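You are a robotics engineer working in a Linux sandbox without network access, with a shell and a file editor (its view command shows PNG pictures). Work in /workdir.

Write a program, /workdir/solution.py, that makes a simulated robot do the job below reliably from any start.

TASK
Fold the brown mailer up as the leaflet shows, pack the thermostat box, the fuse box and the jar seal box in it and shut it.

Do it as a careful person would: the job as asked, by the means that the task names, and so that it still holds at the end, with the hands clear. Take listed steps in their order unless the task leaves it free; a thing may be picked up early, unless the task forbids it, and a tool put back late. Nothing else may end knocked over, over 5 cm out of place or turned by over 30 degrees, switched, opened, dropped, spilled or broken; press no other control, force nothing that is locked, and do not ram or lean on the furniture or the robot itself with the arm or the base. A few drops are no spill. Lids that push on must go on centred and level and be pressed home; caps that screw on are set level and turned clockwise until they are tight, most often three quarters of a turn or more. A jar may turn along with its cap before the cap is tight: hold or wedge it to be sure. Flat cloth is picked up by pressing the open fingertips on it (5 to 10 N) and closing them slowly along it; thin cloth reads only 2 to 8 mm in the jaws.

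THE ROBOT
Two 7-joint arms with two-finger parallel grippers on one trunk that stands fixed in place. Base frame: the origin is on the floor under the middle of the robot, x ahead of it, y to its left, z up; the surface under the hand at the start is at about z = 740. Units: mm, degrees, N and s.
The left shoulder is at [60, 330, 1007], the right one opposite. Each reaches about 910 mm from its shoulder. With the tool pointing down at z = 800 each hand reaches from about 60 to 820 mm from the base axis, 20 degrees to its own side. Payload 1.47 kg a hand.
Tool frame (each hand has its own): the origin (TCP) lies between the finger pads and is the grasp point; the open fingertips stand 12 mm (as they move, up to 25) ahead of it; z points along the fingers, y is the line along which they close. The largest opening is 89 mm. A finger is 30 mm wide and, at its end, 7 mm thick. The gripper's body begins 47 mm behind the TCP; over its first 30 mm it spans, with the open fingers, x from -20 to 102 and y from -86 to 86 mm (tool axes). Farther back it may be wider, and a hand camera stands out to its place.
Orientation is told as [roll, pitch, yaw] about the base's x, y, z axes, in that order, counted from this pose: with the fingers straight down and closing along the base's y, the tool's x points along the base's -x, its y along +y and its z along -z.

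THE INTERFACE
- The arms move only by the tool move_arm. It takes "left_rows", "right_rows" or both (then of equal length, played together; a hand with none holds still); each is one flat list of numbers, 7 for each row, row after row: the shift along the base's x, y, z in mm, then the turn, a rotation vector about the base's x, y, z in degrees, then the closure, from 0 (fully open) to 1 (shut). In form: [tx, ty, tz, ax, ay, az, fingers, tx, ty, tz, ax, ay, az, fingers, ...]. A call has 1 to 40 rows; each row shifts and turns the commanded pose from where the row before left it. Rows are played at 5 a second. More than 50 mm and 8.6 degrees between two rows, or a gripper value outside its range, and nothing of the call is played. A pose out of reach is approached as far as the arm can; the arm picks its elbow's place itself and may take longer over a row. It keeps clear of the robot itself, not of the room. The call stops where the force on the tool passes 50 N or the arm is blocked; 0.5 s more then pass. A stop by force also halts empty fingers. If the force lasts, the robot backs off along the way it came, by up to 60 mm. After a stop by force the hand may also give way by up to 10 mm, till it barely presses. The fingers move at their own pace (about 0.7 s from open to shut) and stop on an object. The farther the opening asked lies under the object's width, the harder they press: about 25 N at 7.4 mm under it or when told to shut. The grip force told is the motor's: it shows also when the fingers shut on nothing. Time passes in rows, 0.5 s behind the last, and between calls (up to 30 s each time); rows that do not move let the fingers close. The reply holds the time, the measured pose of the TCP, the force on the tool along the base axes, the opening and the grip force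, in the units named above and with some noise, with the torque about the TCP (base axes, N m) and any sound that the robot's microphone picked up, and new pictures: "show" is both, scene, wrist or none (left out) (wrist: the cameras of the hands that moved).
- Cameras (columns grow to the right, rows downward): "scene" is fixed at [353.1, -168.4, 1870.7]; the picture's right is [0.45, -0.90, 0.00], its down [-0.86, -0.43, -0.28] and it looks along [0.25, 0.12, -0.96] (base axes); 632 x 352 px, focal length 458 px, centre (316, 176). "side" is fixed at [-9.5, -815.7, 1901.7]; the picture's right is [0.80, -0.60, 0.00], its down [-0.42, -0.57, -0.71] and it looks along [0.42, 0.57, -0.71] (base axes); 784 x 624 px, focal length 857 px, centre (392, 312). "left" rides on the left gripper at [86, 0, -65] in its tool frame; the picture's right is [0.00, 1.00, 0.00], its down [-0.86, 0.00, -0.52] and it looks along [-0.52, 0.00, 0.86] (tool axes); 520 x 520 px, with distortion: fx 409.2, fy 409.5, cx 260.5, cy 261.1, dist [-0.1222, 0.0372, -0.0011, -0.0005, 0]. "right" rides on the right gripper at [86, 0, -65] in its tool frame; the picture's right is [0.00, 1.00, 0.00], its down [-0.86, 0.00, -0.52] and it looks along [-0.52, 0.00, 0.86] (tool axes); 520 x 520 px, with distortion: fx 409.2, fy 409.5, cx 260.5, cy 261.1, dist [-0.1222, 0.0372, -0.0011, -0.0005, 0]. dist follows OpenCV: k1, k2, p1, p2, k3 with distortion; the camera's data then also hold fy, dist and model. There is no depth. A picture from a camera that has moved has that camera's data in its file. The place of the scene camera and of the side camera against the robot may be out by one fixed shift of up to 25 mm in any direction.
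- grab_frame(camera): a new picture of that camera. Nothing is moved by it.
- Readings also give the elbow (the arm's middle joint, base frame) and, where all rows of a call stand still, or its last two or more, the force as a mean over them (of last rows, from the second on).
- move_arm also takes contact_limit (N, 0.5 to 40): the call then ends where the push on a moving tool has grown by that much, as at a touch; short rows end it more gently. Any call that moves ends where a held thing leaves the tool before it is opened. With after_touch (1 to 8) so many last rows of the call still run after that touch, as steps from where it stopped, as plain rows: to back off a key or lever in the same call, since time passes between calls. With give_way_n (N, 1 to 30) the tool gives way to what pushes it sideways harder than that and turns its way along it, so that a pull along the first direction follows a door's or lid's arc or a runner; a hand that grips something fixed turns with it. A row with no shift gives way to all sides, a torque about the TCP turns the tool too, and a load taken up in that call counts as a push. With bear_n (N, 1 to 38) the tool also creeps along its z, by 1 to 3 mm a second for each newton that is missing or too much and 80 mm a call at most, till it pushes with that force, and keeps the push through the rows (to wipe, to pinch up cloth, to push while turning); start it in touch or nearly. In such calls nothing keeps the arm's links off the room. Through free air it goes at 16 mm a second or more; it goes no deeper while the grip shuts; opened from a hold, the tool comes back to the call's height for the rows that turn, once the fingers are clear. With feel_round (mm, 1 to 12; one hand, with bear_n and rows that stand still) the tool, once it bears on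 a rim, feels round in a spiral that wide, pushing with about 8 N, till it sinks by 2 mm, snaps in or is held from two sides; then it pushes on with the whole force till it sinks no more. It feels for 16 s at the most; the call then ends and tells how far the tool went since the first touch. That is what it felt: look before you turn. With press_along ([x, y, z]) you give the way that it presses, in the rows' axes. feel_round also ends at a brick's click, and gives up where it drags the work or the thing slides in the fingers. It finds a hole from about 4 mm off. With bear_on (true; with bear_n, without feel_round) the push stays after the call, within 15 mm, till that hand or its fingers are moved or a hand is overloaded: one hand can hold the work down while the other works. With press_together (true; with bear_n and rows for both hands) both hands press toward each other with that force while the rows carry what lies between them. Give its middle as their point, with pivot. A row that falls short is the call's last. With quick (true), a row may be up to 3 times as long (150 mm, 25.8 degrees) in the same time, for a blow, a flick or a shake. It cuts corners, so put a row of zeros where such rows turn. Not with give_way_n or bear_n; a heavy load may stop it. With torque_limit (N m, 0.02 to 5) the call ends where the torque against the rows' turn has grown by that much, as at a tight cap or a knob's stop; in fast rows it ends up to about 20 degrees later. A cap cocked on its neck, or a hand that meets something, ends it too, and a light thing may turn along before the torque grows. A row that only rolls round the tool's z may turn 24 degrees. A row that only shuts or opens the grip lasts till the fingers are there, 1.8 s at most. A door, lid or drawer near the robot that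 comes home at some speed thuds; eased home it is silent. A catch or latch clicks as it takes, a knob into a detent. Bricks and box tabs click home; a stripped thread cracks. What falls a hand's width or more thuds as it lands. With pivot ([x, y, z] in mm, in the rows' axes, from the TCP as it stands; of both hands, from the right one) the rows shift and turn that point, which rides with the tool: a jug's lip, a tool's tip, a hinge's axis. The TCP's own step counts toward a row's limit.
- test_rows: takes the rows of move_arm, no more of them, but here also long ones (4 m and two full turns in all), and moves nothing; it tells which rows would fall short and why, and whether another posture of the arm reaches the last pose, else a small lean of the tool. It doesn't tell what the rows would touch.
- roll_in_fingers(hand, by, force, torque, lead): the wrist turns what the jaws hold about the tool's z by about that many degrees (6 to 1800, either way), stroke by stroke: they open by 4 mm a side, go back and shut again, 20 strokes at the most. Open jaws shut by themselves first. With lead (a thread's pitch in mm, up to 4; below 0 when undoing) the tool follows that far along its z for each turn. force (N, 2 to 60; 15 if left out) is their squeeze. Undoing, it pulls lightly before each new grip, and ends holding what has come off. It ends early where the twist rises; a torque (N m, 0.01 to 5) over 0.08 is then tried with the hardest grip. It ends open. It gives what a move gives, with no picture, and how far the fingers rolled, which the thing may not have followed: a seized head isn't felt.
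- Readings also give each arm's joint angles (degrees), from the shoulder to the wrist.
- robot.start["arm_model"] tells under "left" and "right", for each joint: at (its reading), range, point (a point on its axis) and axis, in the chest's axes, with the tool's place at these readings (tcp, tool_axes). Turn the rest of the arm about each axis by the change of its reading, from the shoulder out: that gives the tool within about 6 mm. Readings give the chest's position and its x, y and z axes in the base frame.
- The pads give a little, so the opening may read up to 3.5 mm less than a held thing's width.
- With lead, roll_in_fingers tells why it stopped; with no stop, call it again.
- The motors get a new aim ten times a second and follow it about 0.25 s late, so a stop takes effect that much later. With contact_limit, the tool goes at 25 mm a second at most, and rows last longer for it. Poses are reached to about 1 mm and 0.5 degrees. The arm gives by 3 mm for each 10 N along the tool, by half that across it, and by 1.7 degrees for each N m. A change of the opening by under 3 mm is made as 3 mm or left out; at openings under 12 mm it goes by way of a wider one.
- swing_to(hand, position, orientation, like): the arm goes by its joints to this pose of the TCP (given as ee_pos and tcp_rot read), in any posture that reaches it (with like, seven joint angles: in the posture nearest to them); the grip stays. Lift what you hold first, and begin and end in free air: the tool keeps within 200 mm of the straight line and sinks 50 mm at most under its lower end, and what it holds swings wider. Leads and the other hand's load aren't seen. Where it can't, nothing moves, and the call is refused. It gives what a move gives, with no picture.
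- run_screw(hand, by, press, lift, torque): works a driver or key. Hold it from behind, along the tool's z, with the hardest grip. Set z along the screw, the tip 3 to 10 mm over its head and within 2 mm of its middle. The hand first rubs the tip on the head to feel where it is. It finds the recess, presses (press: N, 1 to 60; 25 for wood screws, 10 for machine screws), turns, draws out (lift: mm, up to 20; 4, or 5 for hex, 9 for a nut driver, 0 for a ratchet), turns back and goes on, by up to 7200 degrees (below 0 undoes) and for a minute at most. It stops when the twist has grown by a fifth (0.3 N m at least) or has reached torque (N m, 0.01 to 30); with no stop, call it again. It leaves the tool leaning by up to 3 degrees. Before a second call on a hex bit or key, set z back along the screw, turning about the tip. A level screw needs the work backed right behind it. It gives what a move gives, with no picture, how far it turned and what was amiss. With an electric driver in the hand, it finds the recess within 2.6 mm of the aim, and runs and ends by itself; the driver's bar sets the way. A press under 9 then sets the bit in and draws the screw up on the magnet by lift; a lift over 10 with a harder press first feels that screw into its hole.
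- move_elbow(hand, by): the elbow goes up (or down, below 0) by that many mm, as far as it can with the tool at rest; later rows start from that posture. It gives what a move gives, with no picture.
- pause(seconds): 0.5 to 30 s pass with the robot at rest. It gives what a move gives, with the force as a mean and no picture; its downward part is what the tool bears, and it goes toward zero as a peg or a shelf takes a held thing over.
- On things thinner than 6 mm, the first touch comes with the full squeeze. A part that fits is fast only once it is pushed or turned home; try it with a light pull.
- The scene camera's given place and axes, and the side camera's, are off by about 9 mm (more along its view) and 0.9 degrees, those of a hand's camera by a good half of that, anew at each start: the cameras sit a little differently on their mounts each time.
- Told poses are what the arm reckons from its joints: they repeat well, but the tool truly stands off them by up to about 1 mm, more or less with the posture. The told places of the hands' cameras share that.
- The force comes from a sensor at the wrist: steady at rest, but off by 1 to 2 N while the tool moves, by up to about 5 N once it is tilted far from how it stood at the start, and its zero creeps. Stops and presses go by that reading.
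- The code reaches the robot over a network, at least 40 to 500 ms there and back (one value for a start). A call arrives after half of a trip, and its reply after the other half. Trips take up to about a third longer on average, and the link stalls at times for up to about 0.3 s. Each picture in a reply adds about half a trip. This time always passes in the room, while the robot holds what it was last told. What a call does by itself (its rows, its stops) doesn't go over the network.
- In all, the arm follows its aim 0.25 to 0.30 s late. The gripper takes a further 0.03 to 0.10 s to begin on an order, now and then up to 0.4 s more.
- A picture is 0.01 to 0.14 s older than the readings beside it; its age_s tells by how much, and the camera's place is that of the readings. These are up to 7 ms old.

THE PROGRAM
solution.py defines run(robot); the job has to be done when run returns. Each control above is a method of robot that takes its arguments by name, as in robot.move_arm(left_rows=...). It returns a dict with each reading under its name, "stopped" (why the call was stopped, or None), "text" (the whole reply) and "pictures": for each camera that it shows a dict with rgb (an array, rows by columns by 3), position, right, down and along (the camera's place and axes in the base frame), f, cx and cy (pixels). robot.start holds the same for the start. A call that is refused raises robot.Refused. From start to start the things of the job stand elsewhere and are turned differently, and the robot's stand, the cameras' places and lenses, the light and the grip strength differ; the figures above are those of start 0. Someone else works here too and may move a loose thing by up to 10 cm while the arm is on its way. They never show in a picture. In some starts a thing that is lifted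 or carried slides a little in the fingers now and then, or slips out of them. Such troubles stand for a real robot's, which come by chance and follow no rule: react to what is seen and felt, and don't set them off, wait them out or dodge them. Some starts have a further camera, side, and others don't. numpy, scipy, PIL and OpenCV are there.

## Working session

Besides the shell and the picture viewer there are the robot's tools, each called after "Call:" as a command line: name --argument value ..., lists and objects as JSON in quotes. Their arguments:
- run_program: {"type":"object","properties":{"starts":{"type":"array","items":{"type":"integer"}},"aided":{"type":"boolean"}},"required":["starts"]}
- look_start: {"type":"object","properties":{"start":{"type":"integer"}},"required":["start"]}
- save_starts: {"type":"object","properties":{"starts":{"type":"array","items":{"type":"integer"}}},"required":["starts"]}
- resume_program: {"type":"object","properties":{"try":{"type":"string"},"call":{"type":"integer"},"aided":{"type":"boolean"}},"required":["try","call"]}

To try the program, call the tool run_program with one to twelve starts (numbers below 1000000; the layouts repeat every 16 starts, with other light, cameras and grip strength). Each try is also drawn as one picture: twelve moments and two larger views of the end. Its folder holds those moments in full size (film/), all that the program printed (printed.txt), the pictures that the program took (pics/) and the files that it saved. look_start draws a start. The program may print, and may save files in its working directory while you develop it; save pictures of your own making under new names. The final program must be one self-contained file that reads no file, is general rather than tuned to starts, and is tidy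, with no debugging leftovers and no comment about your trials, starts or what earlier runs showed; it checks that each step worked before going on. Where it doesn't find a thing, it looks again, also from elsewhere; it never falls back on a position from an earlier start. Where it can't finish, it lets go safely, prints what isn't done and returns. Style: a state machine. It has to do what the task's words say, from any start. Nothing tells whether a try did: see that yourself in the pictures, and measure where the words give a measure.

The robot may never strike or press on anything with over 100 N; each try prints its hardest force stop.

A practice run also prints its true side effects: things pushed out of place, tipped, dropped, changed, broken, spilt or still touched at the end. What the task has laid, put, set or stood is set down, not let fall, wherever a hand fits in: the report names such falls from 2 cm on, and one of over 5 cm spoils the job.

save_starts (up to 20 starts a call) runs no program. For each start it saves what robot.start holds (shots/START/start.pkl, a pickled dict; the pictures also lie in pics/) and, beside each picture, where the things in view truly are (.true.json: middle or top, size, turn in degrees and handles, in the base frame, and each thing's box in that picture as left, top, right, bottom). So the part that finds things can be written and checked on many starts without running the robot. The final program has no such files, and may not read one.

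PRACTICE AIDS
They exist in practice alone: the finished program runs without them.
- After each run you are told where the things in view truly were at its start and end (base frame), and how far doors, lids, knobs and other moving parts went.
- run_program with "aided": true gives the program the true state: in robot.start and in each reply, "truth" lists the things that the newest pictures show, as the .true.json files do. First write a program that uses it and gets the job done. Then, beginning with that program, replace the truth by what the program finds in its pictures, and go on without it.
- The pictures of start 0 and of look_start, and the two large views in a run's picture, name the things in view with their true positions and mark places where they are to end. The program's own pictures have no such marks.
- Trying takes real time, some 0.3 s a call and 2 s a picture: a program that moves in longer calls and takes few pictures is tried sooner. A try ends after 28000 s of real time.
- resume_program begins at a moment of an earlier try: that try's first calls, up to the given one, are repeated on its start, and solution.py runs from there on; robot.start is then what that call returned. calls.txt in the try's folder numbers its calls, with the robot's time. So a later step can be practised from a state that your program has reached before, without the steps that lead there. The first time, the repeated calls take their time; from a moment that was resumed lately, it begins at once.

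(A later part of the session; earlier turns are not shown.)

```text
truly, at the end (base frame, mm): brown mailer middle [575.0, 117.0, 741.0], turned -87.0 degrees; thermostat box middle [578.0, 120.0, 751.0], turned -176.0 degrees; brown mailer inside top [579.0, 118.0, 743.0], turned -87.0 degrees; fuse box middle [575.0, 164.0, 751.0], turned -176.0 degrees; jar seal box middle [580.0, 77.0, 751.0], turned -177.0 degrees; brown mailer right wall top middle [580.0, 27.0, 799.0], turned to 92.8 degrees (shut 90.0, open 0.0); brown mailer left wall top middle [570.0, 208.0, 799.0], turned to 92.5 degrees (shut 90.0, open 0.0); brown mailer right front ear middle [551.0, 26.0, 769.0], turned to 89.4 degrees (shut 90.0, open 0.0); brown mailer right outer wall middle [580.0, 24.0, 771.0], turned to 89.5 degrees (shut 90.0, open 0.0); brown mailer right lid wing middle [580.0, 35.0, 776.0], turned to 88.9 degrees (shut 90.0, open 0.0); brown mailer left outer wall middle [570.0, 211.0, 771.0], turned to 89.5 degrees (shut 90.0, open 0.0); brown mailer left lid wing middle [572.0, 200.0, 776.0], turned to 88.9 degrees (shut 90.0, open 0.0); brown mailer right inner wall middle [579.0, 31.0, 771.0], turned to 86.5 degrees (shut 90.0, open 0.0); brown mailer left inner wall middle [570.0, 204.0, 771.0], turned to 86.8 degrees (shut 90.0, open 0.0); brown mailer left front ear middle [542.0, 206.0, 769.0], turned to 89.4 degrees (shut 90.0, open 0.0); brown mailer left back ear middle [597.0, 209.0, 769.0], turned to 89.4 degrees (shut 90.0, open 0.0)
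truly, parts that move: brown mailer front wall turns from 90 (shut) to 0 (open) degrees: 0 at the start, 0 to 149.8 on the way, 89.1 at the end; brown mailer right inner wall turns from 90 (shut) to 0 (open) degrees: -0 at the start, -0 to 110 on the way, 86.5 at the end; brown mailer right front ear turns from 90 (shut) to 0 (open) degrees: -0 at the start, -38.4 to 155.3 on the way, 89.4 at the end; brown mailer right wall top turns from 90 (shut) to 0 (open) degrees: -0 at the start, -0.1 to 98.3 on the way, 92.8 at the end; brown mailer left front ear turns from 90 (shut) to 0 (open) degrees: -0 at the start, -38.4 to 156.8 on the way, 89.4 at the end; brown mailer right outer wall turns from 90 (shut) to 0 (open) degrees: -0 at the start, -0.7 to 90.4 on the way, 89.5 at the end; brown mailer left outer wall turns from 90 (shut) to 0 (open) degrees: -0 at the start, -0 to 90.4 on the way, 89.5 at the end; brown mailer back wall turns from 90 (shut) to 0 (open) degrees: -0 at the start, -0 to 93 on the way, 91.3 at the end
pack: the fingers do not get down beside the jar seal box
The mailer is folded, packed and shut.

start 408: the program ran to its end; ended at 944 s after 415 calls; force stops 0; side effects: none; picture: runs/112_start408/film.png
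truly, at the start (base frame, mm): brown mailer middle [583.0, 247.0, 741.0], turned -88.0 degrees; thermostat box middle [773.0, -192.0, 758.0], turned -116.0 degrees; brown mailer inside top [587.0, 248.0, 743.0], turned -88.0 degrees; fuse box middle [701.0, -157.0, 758.0], turned -116.0 degrees; jar seal box middle [629.0, -122.0, 758.0], turned -116.0 degrees; brown mailer front wall middle [505.0, 245.0, 741.0], turned to -0.0 degrees (shut 90.0, open 0.0); brown mailer left front ear middle [503.0, 356.0, 741.0], turned to -0.0 degrees (shut 90.0, open 0.0); brown mailer right front ear middle [510.0, 134.0, 741.0], turned to -0.0 degrees (shut 90.0, open 0.0); brown mailer left outer wall middle [579.0, 370.0, 741.0], turned to -0.0 degrees (shut 90.0, open 0.0); brown mailer left wall top middle [578.0, 402.0, 741.0], turned to -0.0 degrees (shut 90.0, open 0.0); brown mailer right outer wall middle [587.0, 125.0, 741.0], turned to -0.0 degrees (shut 90.0, open 0.0); brown mailer back wall middle [661.0, 250.0, 741.0], turned to -0.0 degrees (shut 90.0, open 0.0); brown mailer left inner wall middle [577.0, 434.0, 741.0], turned to -0.0 degrees (shut 90.0, open 0.0); brown mailer left back ear middle [656.0, 361.0, 741.0], turned to 0.0 degrees (shut 90.0, open 0.0); brown mailer right wall top middle [588.0, 93.0, 741.0], turned to -0.0 degrees (shut 90.0, open 0.0); brown mailer right back ear middle [663.0, 139.0, 741.0], turned to 0.0 degrees (shut 90.0, open 0.0)
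truly, at the end (base frame, mm): brown mailer middle [569.0, 109.0, 741.0], turned -89.0 degrees; thermostat box middle [572.0, 116.0, 751.0], turned -179.0 degrees; fuse box middle [570.0, 159.0, 751.0], turned 180.0 degrees; jar seal box middle [574.0, 67.0, 751.0], turned -179.0 degrees; brown mailer right wall top middle [570.0, 19.0, 799.0], turned to 92.7 degrees (shut 90.0, open 0.0); brown mailer left wall top middle [568.0, 199.0, 799.0], turned to 92.2 degrees (shut 90.0, open 0.0); brown mailer right outer wall middle [570.0, 16.0, 771.0], turned to 89.5 degrees (shut 90.0, open 0.0); brown mailer right lid wing middle [571.0, 27.0, 776.0], turned to 88.9 degrees (shut 90.0, open 0.0); brown mailer left outer wall middle [568.0, 203.0, 771.0], turned to 89.5 degrees (shut 90.0, open 0.0); brown mailer right inner wall middle [570.0, 23.0, 771.0], turned to 86.6 degrees (shut 90.0, open 0.0); brown mailer left lid wing middle [569.0, 191.0, 776.0], turned to 89.2 degrees (shut 90.0, open 0.0); brown mailer left inner wall middle [568.0, 195.0, 771.0], turned to 87.1 degrees (shut 90.0, open 0.0); brown mailer left front ear middle [540.0, 199.0, 769.0], turned to 89.4 degrees (shut 90.0, open 0.0); brown mailer left back ear middle [595.0, 199.0, 769.0], turned to 89.4 degrees (shut 90.0, open 0.0); brown mailer right back ear middle [597.0, 19.0, 769.0], turned to 89.4 degrees (shut 90.0, open 0.0); brown mailer lid middle [569.0, 109.0, 797.0], turned to 91.3 degrees (shut 90.0, open 0.0)
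truly, parts that move: brown mailer front wall turns from 90 (shut) to 0 (open) degrees: -0 at the start, -0 to 147.1 on the way, 89.1 at the end; brown mailer left front ear turns from 90 (shut) to 0 (open) degrees: -0 at the start, -27.9 to 153.5 on the way, 89.4 at the end; brown mailer right front ear turns from 90 (shut) to 0 (open) degrees: -0 at the start, -27.9 to 157.6 on the way, 89.4 at the end; brown mailer left outer wall turns from 90 (shut) to 0 (open) degrees: -0 at the start, -0 to 90.4 on the way, 89.5 at the end; brown mailer left wall top turns from 90 (shut) to 0 (open) degrees: -0 at the start, -0 to 98.1 on the way, 92.2 at the end; brown mailer right outer wall turns from 90 (shut) to 0 (open) degrees: -0 at the start, -7.5 to 90.5 on the way, 89.5 at the end; brown mailer back wall turns from 90 (shut) to 0 (open) degrees: -0 at the start, -0 to 95.2 on the way, 91.3 at the end; brown mailer left inner wall turns from 90 (shut) to 0 (open) degrees: -0 at the start, -0 to 105.9 on the way, 87.1 at the end
The mailer is folded, packed and shut.

start 409: the program ran to its end; ended at 1018 s after 484 calls; force stops 0; side effects: none; picture: runs/112_start409/film.png
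truly, at the start (base frame, mm): brown mailer middle [571.0, 224.0, 741.0], turned -92.0 degrees; thermostat box middle [732.0, 12.0, 758.0], turned -13.0 degrees; brown mailer inside top [575.0, 224.0, 743.0], turned -92.0 degrees; fuse box middle [714.0, -66.0, 758.0], turned -13.0 degrees; jar seal box middle [696.0, -144.0, 758.0], turned -13.0 degrees; brown mailer left front ear middle [498.0, 338.0, 741.0], turned to -0.0 degrees (shut 90.0, open 0.0); brown mailer front wall middle [493.0, 226.0, 741.0], turned to 0.0 degrees (shut 90.0, open 0.0); brown mailer left outer wall middle [574.0, 346.0, 741.0], turned to -0.0 degrees (shut 90.0, open 0.0); brown mailer left wall top middle [576.0, 379.0, 741.0], turned to -0.0 degrees (shut 90.0, open 0.0); brown mailer right front ear middle [491.0, 115.0, 741.0], turned to -0.0 degrees (shut 90.0, open 0.0); brown mailer left inner wall middle [577.0, 410.0, 741.0], turned to -0.0 degrees (shut 90.0, open 0.0); brown mailer left back ear middle [651.0, 333.0, 741.0], turned to 0.0 degrees (shut 90.0, open 0.0); brown mailer back wall middle [649.0, 221.0, 741.0], turned to -0.0 degrees (shut 90.0, open 0.0); brown mailer right outer wall middle [567.0, 102.0, 741.0], turned to -0.0 degrees (shut 90.0, open 0.0); brown mailer right wall top middle [566.0, 69.0, 741.0], turned to -0.0 degrees (shut 90.0, open 0.0); brown mailer right back ear middle [643.0, 110.0, 741.0], turned to 0.0 degrees (shut 90.0, open 0.0)
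truly, at the end (base frame, mm): brown mailer middle [571.0, 114.0, 741.0], turned -86.0 degrees; thermostat box middle [572.0, 120.0, 751.0], turned 4.0 degrees; brown mailer inside top [575.0, 115.0, 743.0], turned -86.0 degrees; fuse box middle [568.0, 163.0, 751.0], turned 4.0 degrees; jar seal box middle [576.0, 72.0, 751.0], turned 5.0 degrees; brown mailer right wall top middle [577.0, 24.0, 799.0], turned to 92.7 degrees (shut 90.0, open 0.0); brown mailer left wall top middle [565.0, 204.0, 799.0], turned to 92.7 degrees (shut 90.0, open 0.0); brown mailer right front ear middle [549.0, 22.0, 769.0], turned to 89.4 degrees (shut 90.0, open 0.0); brown mailer right outer wall middle [577.0, 21.0, 771.0], turned to 89.5 degrees (shut 90.0, open 0.0); brown mailer right lid wing middle [577.0, 32.0, 776.0], turned to 88.9 degrees (shut 90.0, open 0.0); brown mailer left outer wall middle [565.0, 208.0, 771.0], turned to 89.5 degrees (shut 90.0, open 0.0); brown mailer left lid wing middle [567.0, 196.0, 776.0], turned to 89.2 degrees (shut 90.0, open 0.0); brown mailer right inner wall middle [576.0, 28.0, 771.0], turned to 86.6 degrees (shut 90.0, open 0.0); brown mailer left inner wall middle [565.0, 200.0, 771.0], turned to 86.6 degrees (shut 90.0, open 0.0); brown mailer left front ear middle [537.0, 202.0, 769.0], turned to 89.4 degrees (shut 90.0, open 0.0); brown mailer left back ear middle [592.0, 206.0, 769.0], turned to 89.4 degrees (shut 90.0, open 0.0)
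truly, parts that move: brown mailer left front ear turns from 90 (shut) to 0 (open) degrees: -0 at the start, -35.4 to 159 on the way, 89.4 at the end; brown mailer front wall turns from 90 (shut) to 0 (open) degrees: 0 at the start, 0 to 149.1 on the way, 89.1 at the end; brown mailer left outer wall turns from 90 (shut) to 0 (open) degrees: -0 at the start, -0 to 90.4 on the way, 89.5 at the end; brown mailer left wall top turns from 90 (shut) to 0 (open) degrees: -0 at the start, -0 to 98.2 on the way, 92.7 at the end; brown mailer right front ear turns from 90 (shut) to 0 (open) degrees: -0 at the start, -35.4 to 154.4 on the way, 89.4 at the end; brown mailer left inner wall turns from 90 (shut) to 0 (open) degrees: -0 at the start, -0 to 105.6 on the way, 86.6 at the end; brown mailer left back ear turns from 90 (shut) to 0 (open) degrees: 0 at the start, -78.8 to 148.6 on the way, 89.4 at the end; brown mailer back wall turns from 90 (shut) to 0 (open) degrees: -0 at the start, -0 to 99.3 on the way, 91.3 at the end
back wall: the back wall has sprung back
The mailer is folded, packed and shut.

start 410: the program ran to its end; ended at 1153 s after 551 calls; force stops 0; side effects: none; picture: runs/112_start410/film.png
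truly, at the start (base frame, mm): brown mailer middle [573.0, 187.0, 741.0], turned -118.0 degrees; thermostat box middle [686.0, -239.0, 758.0], turned -166.0 degrees; brown mailer inside top [577.0, 185.0, 743.0], turned -118.0 degrees; fuse box middle [667.0, -162.0, 758.0], turned -166.0 degrees; jar seal box middle [647.0, -84.0, 758.0], turned -166.0 degrees; brown mailer right front ear middle [454.0, 123.0, 741.0], turned to -0.0 degrees (shut 90.0, open 0.0); brown mailer front wall middle [504.0, 223.0, 741.0], turned to 0.0 degrees (shut 90.0, open 0.0); brown mailer right outer wall middle [516.0, 78.0, 741.0], turned to -0.0 degrees (shut 90.0, open 0.0); brown mailer right wall top middle [502.0, 49.0, 741.0], turned to -0.0 degrees (shut 90.0, open 0.0); brown mailer right inner wall middle [487.0, 21.0, 741.0], turned to -0.0 degrees (shut 90.0, open 0.0); yellow plug middle [580.0, -566.0, 746.0], turned 90.0 degrees; brown mailer right back ear middle [590.0, 53.0, 741.0], turned to 0.0 degrees (shut 90.0, open 0.0); machine base middle [651.0, -750.0, 763.0], turned -90.0 degrees; yellow plug middle [580.0, -524.0, 746.0], turned 90.0 degrees; brown mailer left front ear middle [557.0, 321.0, 741.0], turned to -0.0 degrees (shut 90.0, open 0.0); brown mailer back wall middle [642.0, 150.0, 741.0], turned to -0.0 degrees (shut 90.0, open 0.0)
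truly, at the end (base frame, mm): brown mailer middle [572.0, 117.0, 741.0], turned -89.0 degrees; thermostat box middle [573.0, 125.0, 751.0], turned -179.0 degrees; brown mailer inside top [576.0, 117.0, 743.0], turned -89.0 degrees; fuse box middle [569.0, 164.0, 751.0], turned -178.0 degrees; jar seal box middle [572.0, 77.0, 751.0], turned -179.0 degrees; brown mailer left wall top middle [570.0, 207.0, 799.0], turned to 92.0 degrees (shut 90.0, open 0.0); brown mailer right wall top middle [574.0, 26.0, 799.0], turned to 92.6 degrees (shut 90.0, open 0.0); brown mailer right front ear middle [546.0, 26.0, 769.0], turned to 89.4 degrees (shut 90.0, open 0.0); brown mailer left outer wall middle [570.0, 210.0, 771.0], turned to 89.5 degrees (shut 90.0, open 0.0); brown mailer right outer wall middle [574.0, 23.0, 771.0], turned to 89.5 degrees (shut 90.0, open 0.0); brown mailer left lid wing middle [571.0, 199.0, 776.0], turned to 88.9 degrees (shut 90.0, open 0.0); brown mailer right lid wing middle [575.0, 34.0, 776.0], turned to 88.9 degrees (shut 90.0, open 0.0); brown mailer left inner wall middle [570.0, 203.0, 771.0], turned to 87.2 degrees (shut 90.0, open 0.0); brown mailer right inner wall middle [574.0, 30.0, 771.0], turned to 86.7 degrees (shut 90.0, open 0.0); brown mailer left front ear middle [542.0, 206.0, 769.0], turned to 89.4 degrees (shut 90.0, open 0.0); brown mailer left back ear middle [597.0, 207.0, 769.0], turned to 89.4 degrees (shut 90.0, open 0.0)
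truly, parts that move: brown mailer right front ear turns from 90 (shut) to 0 (open) degrees: -0 at the start, -35.7 to 157.6 on the way, 89.4 at the end; brown mailer front wall turns from 90 (shut) to 0 (open) degrees: 0 at the start, 0 to 149.1 on the way, 89.1 at the end; brown mailer right outer wall turns from 90 (shut) to 0 (open) degrees: -0 at the start, -6.7 to 90.5 on the way, 89.5 at the end; brown mailer right wall top turns from 90 (shut) to 0 (open) degrees: -0 at the start, -0.3 to 98.9 on the way, 92.6 at the end; brown mailer right inner wall turns from 90 (shut) to 0 (open) degrees: -0 at the start, -0 to 107.2 on the way, 86.7 at the end; brown mailer right back ear turns from 90 (shut) to 0 (open) degrees: 0 at the start, -43.2 to 152.2 on the way, 89.4 at the end; brown mailer left front ear turns from 90 (shut) to 0 (open) degrees: -0 at the start, -35.7 to 153.5 on the way, 89.4 at the end; brown mailer back wall turns from 90 (shut) to 0 (open) degrees: -0 at the start, -0 to 99 on the way, 91.3 at the end
back wall: the back wall has sprung back
shut: the lid does not go down
The mailer is folded, packed and shut.

start 411: the program ran to its end; ended at 921 s after 440 calls; force stops 0; side effects: none; picture: runs/112_start411/film.png
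truly, at the start (base frame, mm): brown mailer middle [570.0, 276.0, 741.0], turned -52.0 degrees; thermostat box middle [720.0, -125.0, 758.0], turned -104.0 degrees; brown mailer inside top [573.0, 278.0, 743.0], turned -52.0 degrees; fuse box middle [643.0, -105.0, 758.0], turned -104.0 degrees; jar seal box middle [565.0, -86.0, 758.0], turned -104.0 degrees; brown mailer front wall middle [509.0, 228.0, 741.0], turned to 0.0 degrees (shut 90.0, open 0.0); brown mailer left front ear middle [441.0, 315.0, 741.0], turned to -0.0 degrees (shut 90.0, open 0.0); spares order board middle [638.0, -104.0, 745.0], turned -104.0 degrees; brown mailer right front ear middle [580.0, 141.0, 741.0], turned to -0.0 degrees (shut 90.0, open 0.0); brown mailer left outer wall middle [494.0, 372.0, 741.0], turned to -0.0 degrees (shut 90.0, open 0.0); brown mailer left wall top middle [474.0, 397.0, 741.0], turned to -0.0 degrees (shut 90.0, open 0.0); brown mailer left inner wall middle [454.0, 422.0, 741.0], turned to -0.0 degrees (shut 90.0, open 0.0); brown mailer right outer wall middle [647.0, 180.0, 741.0], turned to -0.0 degrees (shut 90.0, open 0.0); brown mailer back wall middle [632.0, 325.0, 741.0], turned to -0.0 degrees (shut 90.0, open 0.0); brown mailer left back ear middle [561.0, 411.0, 741.0], turned to 0.0 degrees (shut 90.0, open 0.0); brown mailer right wall top middle [667.0, 155.0, 741.0], turned to -0.0 degrees (shut 90.0, open 0.0)
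truly, at the end (base frame, mm): brown mailer middle [567.0, 117.0, 741.0], turned -88.0 degrees; thermostat box middle [571.0, 124.0, 751.0], turned -177.0 degrees; brown mailer inside top [571.0, 118.0, 743.0], turned -88.0 degrees; fuse box middle [570.0, 166.0, 751.0], turned -178.0 degrees; jar seal box middle [572.0, 76.0, 751.0], turned -178.0 degrees; brown mailer right wall top middle [570.0, 27.0, 799.0], turned to 92.9 degrees (shut 90.0, open 0.0); brown mailer left wall top middle [564.0, 208.0, 799.0], turned to 92.7 degrees (shut 90.0, open 0.0); brown mailer right front ear middle [542.0, 26.0, 769.0], turned to 89.4 degrees (shut 90.0, open 0.0); brown mailer right outer wall middle [570.0, 24.0, 771.0], turned to 89.5 degrees (shut 90.0, open 0.0); brown mailer right lid wing middle [571.0, 35.0, 776.0], turned to 89.8 degrees (shut 90.0, open 0.0); brown mailer right inner wall middle [570.0, 31.0, 771.0], turned to 86.4 degrees (shut 90.0, open 0.0); brown mailer left outer wall middle [563.0, 211.0, 771.0], turned to 89.5 degrees (shut 90.0, open 0.0); brown mailer left lid wing middle [565.0, 200.0, 776.0], turned to 88.9 degrees (shut 90.0, open 0.0); brown mailer left inner wall middle [564.0, 204.0, 771.0], turned to 86.5 degrees (shut 90.0, open 0.0); brown mailer left front ear middle [535.0, 206.0, 769.0], turned to 89.4 degrees (shut 90.0, open 0.0); brown mailer left back ear middle [591.0, 208.0, 769.0], turned to 89.4 degrees (shut 90.0, open 0.0)
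truly, parts that move: brown mailer front wall turns from 90 (shut) to 0 (open) degrees: 0 at the start, 0 to 148.6 on the way, 89.1 at the end; brown mailer left front ear turns from 90 (shut) to 0 (open) degrees: -0 at the start, -33.7 to 155.8 on the way, 89.4 at the end; brown mailer right front ear turns from 90 (shut) to 0 (open) degrees: -0 at the start, -33.7 to 157 on the way, 89.4 at the end; brown mailer left outer wall turns from 90 (shut) to 0 (open) degrees: -0 at the start, -0 to 90.5 on the way, 89.5 at the end; brown mailer left wall top turns from 90 (shut) to 0 (open) degrees: -0 at the start, -0.1 to 97.7 on the way, 92.7 at the end; brown mailer left inner wall turns from 90 (shut) to 0 (open) degrees: -0 at the start, -0 to 108.6 on the way, 86.5 at the end; brown mailer right outer wall turns from 90 (shut) to 0 (open) degrees: -0 at the start, -3.7 to 90.5 on the way, 89.5 at the end; brown mailer back wall turns from 90 (shut) to 0 (open) degrees: -0 at the start, -0 to 92.9 on the way, 91.3 at the end
pack: the right hand stopped: stopped in row 5 (right hand): the held thing left the tool; the commanded pose is now the measured one
The mailer is folded, packed and shut.

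start 413: the program ran to its end; ended at 1025 s after 474 calls; force stops 0; side effects: none; picture: runs/112_start413/film.png
truly, at the start (base frame, mm): brown mailer middle [655.0, 239.0, 741.0], turned -91.0 degrees; thermostat box middle [724.0, -70.0, 758.0], turned -7.0 degrees; brown mailer inside top [659.0, 239.0, 743.0], turned -91.0 degrees; fuse box middle [715.0, -149.0, 758.0], turned -7.0 degrees; jar seal box middle [706.0, -229.0, 758.0], turned -7.0 degrees; brown mailer front wall middle [577.0, 241.0, 741.0], turned to 0.0 degrees (shut 90.0, open 0.0); brown mailer right front ear middle [575.0, 130.0, 741.0], turned to -0.0 degrees (shut 90.0, open 0.0); brown mailer left front ear middle [581.0, 352.0, 741.0], turned to -0.0 degrees (shut 90.0, open 0.0); spares order board middle [715.0, -154.0, 745.0], turned -7.0 degrees; brown mailer right inner wall middle [650.0, 53.0, 741.0], turned to -0.0 degrees (shut 90.0, open 0.0); brown mailer right outer wall middle [652.0, 117.0, 741.0], turned to -0.0 degrees (shut 90.0, open 0.0); brown mailer left outer wall middle [658.0, 362.0, 741.0], turned to -0.0 degrees (shut 90.0, open 0.0)
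truly, at the end (base frame, mm): brown mailer middle [613.0, 132.0, 741.0], turned -85.0 degrees; thermostat box middle [614.0, 138.0, 751.0], turned 6.0 degrees; brown mailer inside top [617.0, 132.0, 743.0], turned -85.0 degrees; fuse box middle [609.0, 182.0, 751.0], turned 5.0 degrees; jar seal box middle [618.0, 88.0, 751.0], turned 5.0 degrees; brown mailer right wall top middle [621.0, 42.0, 799.0], turned to 92.8 degrees (shut 90.0, open 0.0); brown mailer left wall top middle [605.0, 222.0, 799.0], turned to 92.4 degrees (shut 90.0, open 0.0); brown mailer right front ear middle [593.0, 40.0, 769.0], turned to 89.4 degrees (shut 90.0, open 0.0); brown mailer right outer wall middle [621.0, 39.0, 771.0], turned to 89.5 degrees (shut 90.0, open 0.0); brown mailer right lid wing middle [621.0, 50.0, 777.0], turned to 88.9 degrees (shut 90.0, open 0.0); brown mailer right inner wall middle [621.0, 46.0, 771.0], turned to 86.5 degrees (shut 90.0, open 0.0); brown mailer left outer wall middle [604.0, 225.0, 771.0], turned to 89.5 degrees (shut 90.0, open 0.0); brown mailer left lid wing middle [607.0, 214.0, 777.0], turned to 89.8 degrees (shut 90.0, open 0.0); brown mailer left inner wall middle [605.0, 218.0, 771.0], turned to 86.9 degrees (shut 90.0, open 0.0); brown mailer left front ear middle [577.0, 219.0, 769.0], turned to 89.4 degrees (shut 90.0, open 0.0); brown mailer left back ear middle [632.0, 224.0, 769.0], turned to 89.4 degrees (shut 90.0, open 0.0)
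truly, parts that move: brown mailer front wall turns from 90 (shut) to 0 (open) degrees: 0 at the start, 0 to 148.8 on the way, 89.1 at the end; brown mailer right front ear turns from 90 (shut) to 0 (open) degrees: -0 at the start, -34.5 to 158.7 on the way, 89.4 at the end; brown mailer left front ear turns from 90 (shut) to 0 (open) degrees: -0 at the start, -34.5 to 155.2 on the way, 89.4 at the end; brown mailer right inner wall turns from 90 (shut) to 0 (open) degrees: -0 at the start, -0 to 109.3 on the way, 86.5 at the end; brown mailer right outer wall turns from 90 (shut) to 0 (open) degrees: -0 at the start, -3.4 to 90.4 on the way, 89.5 at the end; brown mailer left outer wall turns from 90 (shut) to 0 (open) degrees: -0 at the start, -0 to 90.4 on the way, 89.5 at the end; brown mailer back wall turns from 90 (shut) to 0 (open) degrees: -0 at the start, -0 to 93.1 on the way, 91.3 at the end; brown mailer left wall top turns from 90 (shut) to 0 (open) degrees: -0 at the start, -0 to 95.7 on the way, 92.4 at the end
pack: the right hand stopped: stopped in row 5 (right hand): the held thing left the tool; the commanded pose is now the measured one
shut: the lid does not go down
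The mailer is folded, packed and shut.

start 414: the program ran to its end; ended at 874 s after 424 calls; force stops 0; side effects: none; picture: runs/112_start414/film.png
truly, at the start (base frame, mm): brown mailer middle [555.0, 188.0, 741.0], turned -104.0 degrees; thermostat box middle [668.0, -215.0, 758.0], turned -140.0 degrees; brown mailer inside top [559.0, 187.0, 743.0], turned -104.0 degrees; fuse box middle [617.0, -154.0, 758.0], turned -140.0 degrees; jar seal box middle [565.0, -93.0, 758.0], turned -140.0 degrees; brown mailer right front ear middle [454.0, 99.0, 741.0], turned to -0.0 degrees (shut 90.0, open 0.0); brown mailer front wall middle [480.0, 207.0, 741.0], turned to 0.0 degrees (shut 90.0, open 0.0); brown mailer right outer wall middle [525.0, 69.0, 741.0], turned to -0.0 degrees (shut 90.0, open 0.0); brown mailer right wall top middle [517.0, 37.0, 741.0], turned to -0.0 degrees (shut 90.0, open 0.0); brown mailer right inner wall middle [510.0, 7.0, 741.0], turned to -0.0 degrees (shut 90.0, open 0.0); brown mailer left front ear middle [509.0, 314.0, 741.0], turned to -0.0 degrees (shut 90.0, open 0.0); brown mailer right back ear middle [602.0, 61.0, 741.0], turned to 0.0 degrees (shut 90.0, open 0.0); brown mailer back wall middle [631.0, 168.0, 741.0], turned to -0.0 degrees (shut 90.0, open 0.0); brown mailer left outer wall middle [586.0, 306.0, 741.0], turned to -0.0 degrees (shut 90.0, open 0.0); spares order board middle [614.0, -150.0, 745.0], turned -140.0 degrees; brown mailer left wall top middle [594.0, 338.0, 741.0], turned to -0.0 degrees (shut 90.0, open 0.0)
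truly, at the end (base frame, mm): brown mailer middle [572.0, 132.0, 741.0], turned -87.0 degrees; thermostat box middle [573.0, 139.0, 751.0], turned -177.0 degrees; brown mailer inside top [576.0, 132.0, 743.0], turned -87.0 degrees; fuse box middle [571.0, 182.0, 751.0], turned -180.0 degrees; jar seal box middle [575.0, 90.0, 751.0], turned -177.0 degrees; brown mailer right wall top middle [577.0, 42.0, 799.0], turned to 92.9 degrees (shut 90.0, open 0.0); brown mailer left wall top middle [568.0, 222.0, 799.0], turned to 93.1 degrees (shut 90.0, open 0.0); brown mailer right front ear middle [549.0, 40.0, 769.0], turned to 89.4 degrees (shut 90.0, open 0.0); brown mailer right outer wall middle [577.0, 38.0, 771.0], turned to 89.5 degrees (shut 90.0, open 0.0); brown mailer right lid wing middle [577.0, 50.0, 776.0], turned to 88.9 degrees (shut 90.0, open 0.0); brown mailer right inner wall middle [576.0, 45.0, 771.0], turned to 86.4 degrees (shut 90.0, open 0.0); brown mailer left outer wall middle [567.0, 225.0, 771.0], turned to 89.5 degrees (shut 90.0, open 0.0); brown mailer left lid wing middle [569.0, 214.0, 776.0], turned to 88.9 degrees (shut 90.0, open 0.0); brown mailer left inner wall middle [568.0, 218.0, 771.0], turned to 86.2 degrees (shut 90.0, open 0.0); brown mailer left front ear middle [540.0, 220.0, 769.0], turned to 89.4 degrees (shut 90.0, open 0.0); brown mailer left back ear middle [595.0, 223.0, 769.0], turned to 89.4 degrees (shut 90.0, open 0.0)
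truly, parts that move: brown mailer right front ear turns from 90 (shut) to 0 (open) degrees: -0 at the start, -38.1 to 158.3 on the way, 89.4 at the end; brown mailer front wall turns from 90 (shut) to 0 (open) degrees: 0 at the start, 0 to 149.8 on the way, 89.1 at the end; brown mailer right outer wall turns from 90 (shut) to 0 (open) degrees: -0 at the start, -2.7 to 90.4 on the way, 89.5 at the end; brown mailer right wall top turns from 90 (shut) to 0 (open) degrees: -0 at the start, -0.1 to 99.2 on the way, 92.9 at the end; brown mailer right inner wall turns from 90 (shut) to 0 (open) degrees: -0 at the start, -0 to 110.1 on the way, 86.4 at the end; brown mailer left front ear turns from 90 (shut) to 0 (open) degrees: -0 at the start, -38.1 to 155 on the way, 89.4 at the end; brown mailer right back ear turns from 90 (shut) to 0 (open) degrees: 0 at the start, -59.1 to 153 on the way, 89.4 at the end; brown mailer back wall turns from 90 (shut) to 0 (open) degrees: -0 at the start, -0 to 93.2 on the way, 91.3 at the end
The mailer is folded, packed and shut.
```

```bash
cd /workdir; cmp solution.py final_a.py && cmp solution.py runs/112_start400/solution.py && echo same
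python3 - <<'E'
import glob
from PIL import Image, ImageDraw
ds=sorted(glob.glob('runs/112_*'))
W=Image.new('RGB',(4*330,3*330))
for i,d in enumerate(ds):
    f=sorted(glob.glob(d+'/pics/*_right.png'),key=lambda p:int(p.split('/')[-1].split('_')[0]))[-1]
    im=Image.open(f).convert('RGB').crop((90,60,420,390)); ImageDraw.Draw(im).text((4,4),d[-3:]+' '+f.split('/')[-1],fill='yellow')
    W.paste(im,(330*(i%4),330*(i//4)))
W.save('/tmp/ends.png')
E
```

```text
same
```

View /tmp/ends.png

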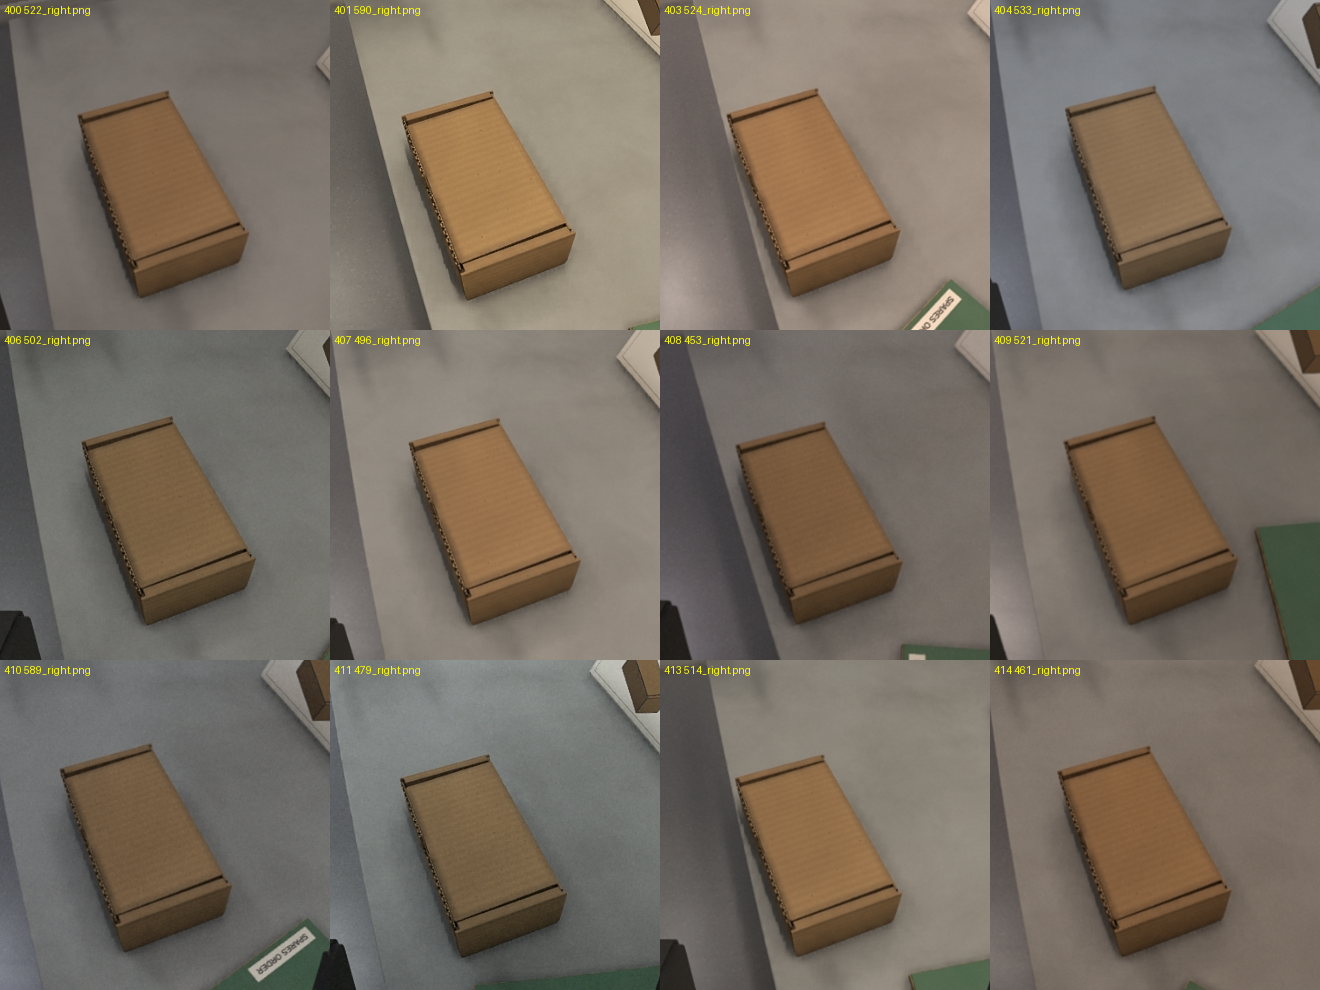

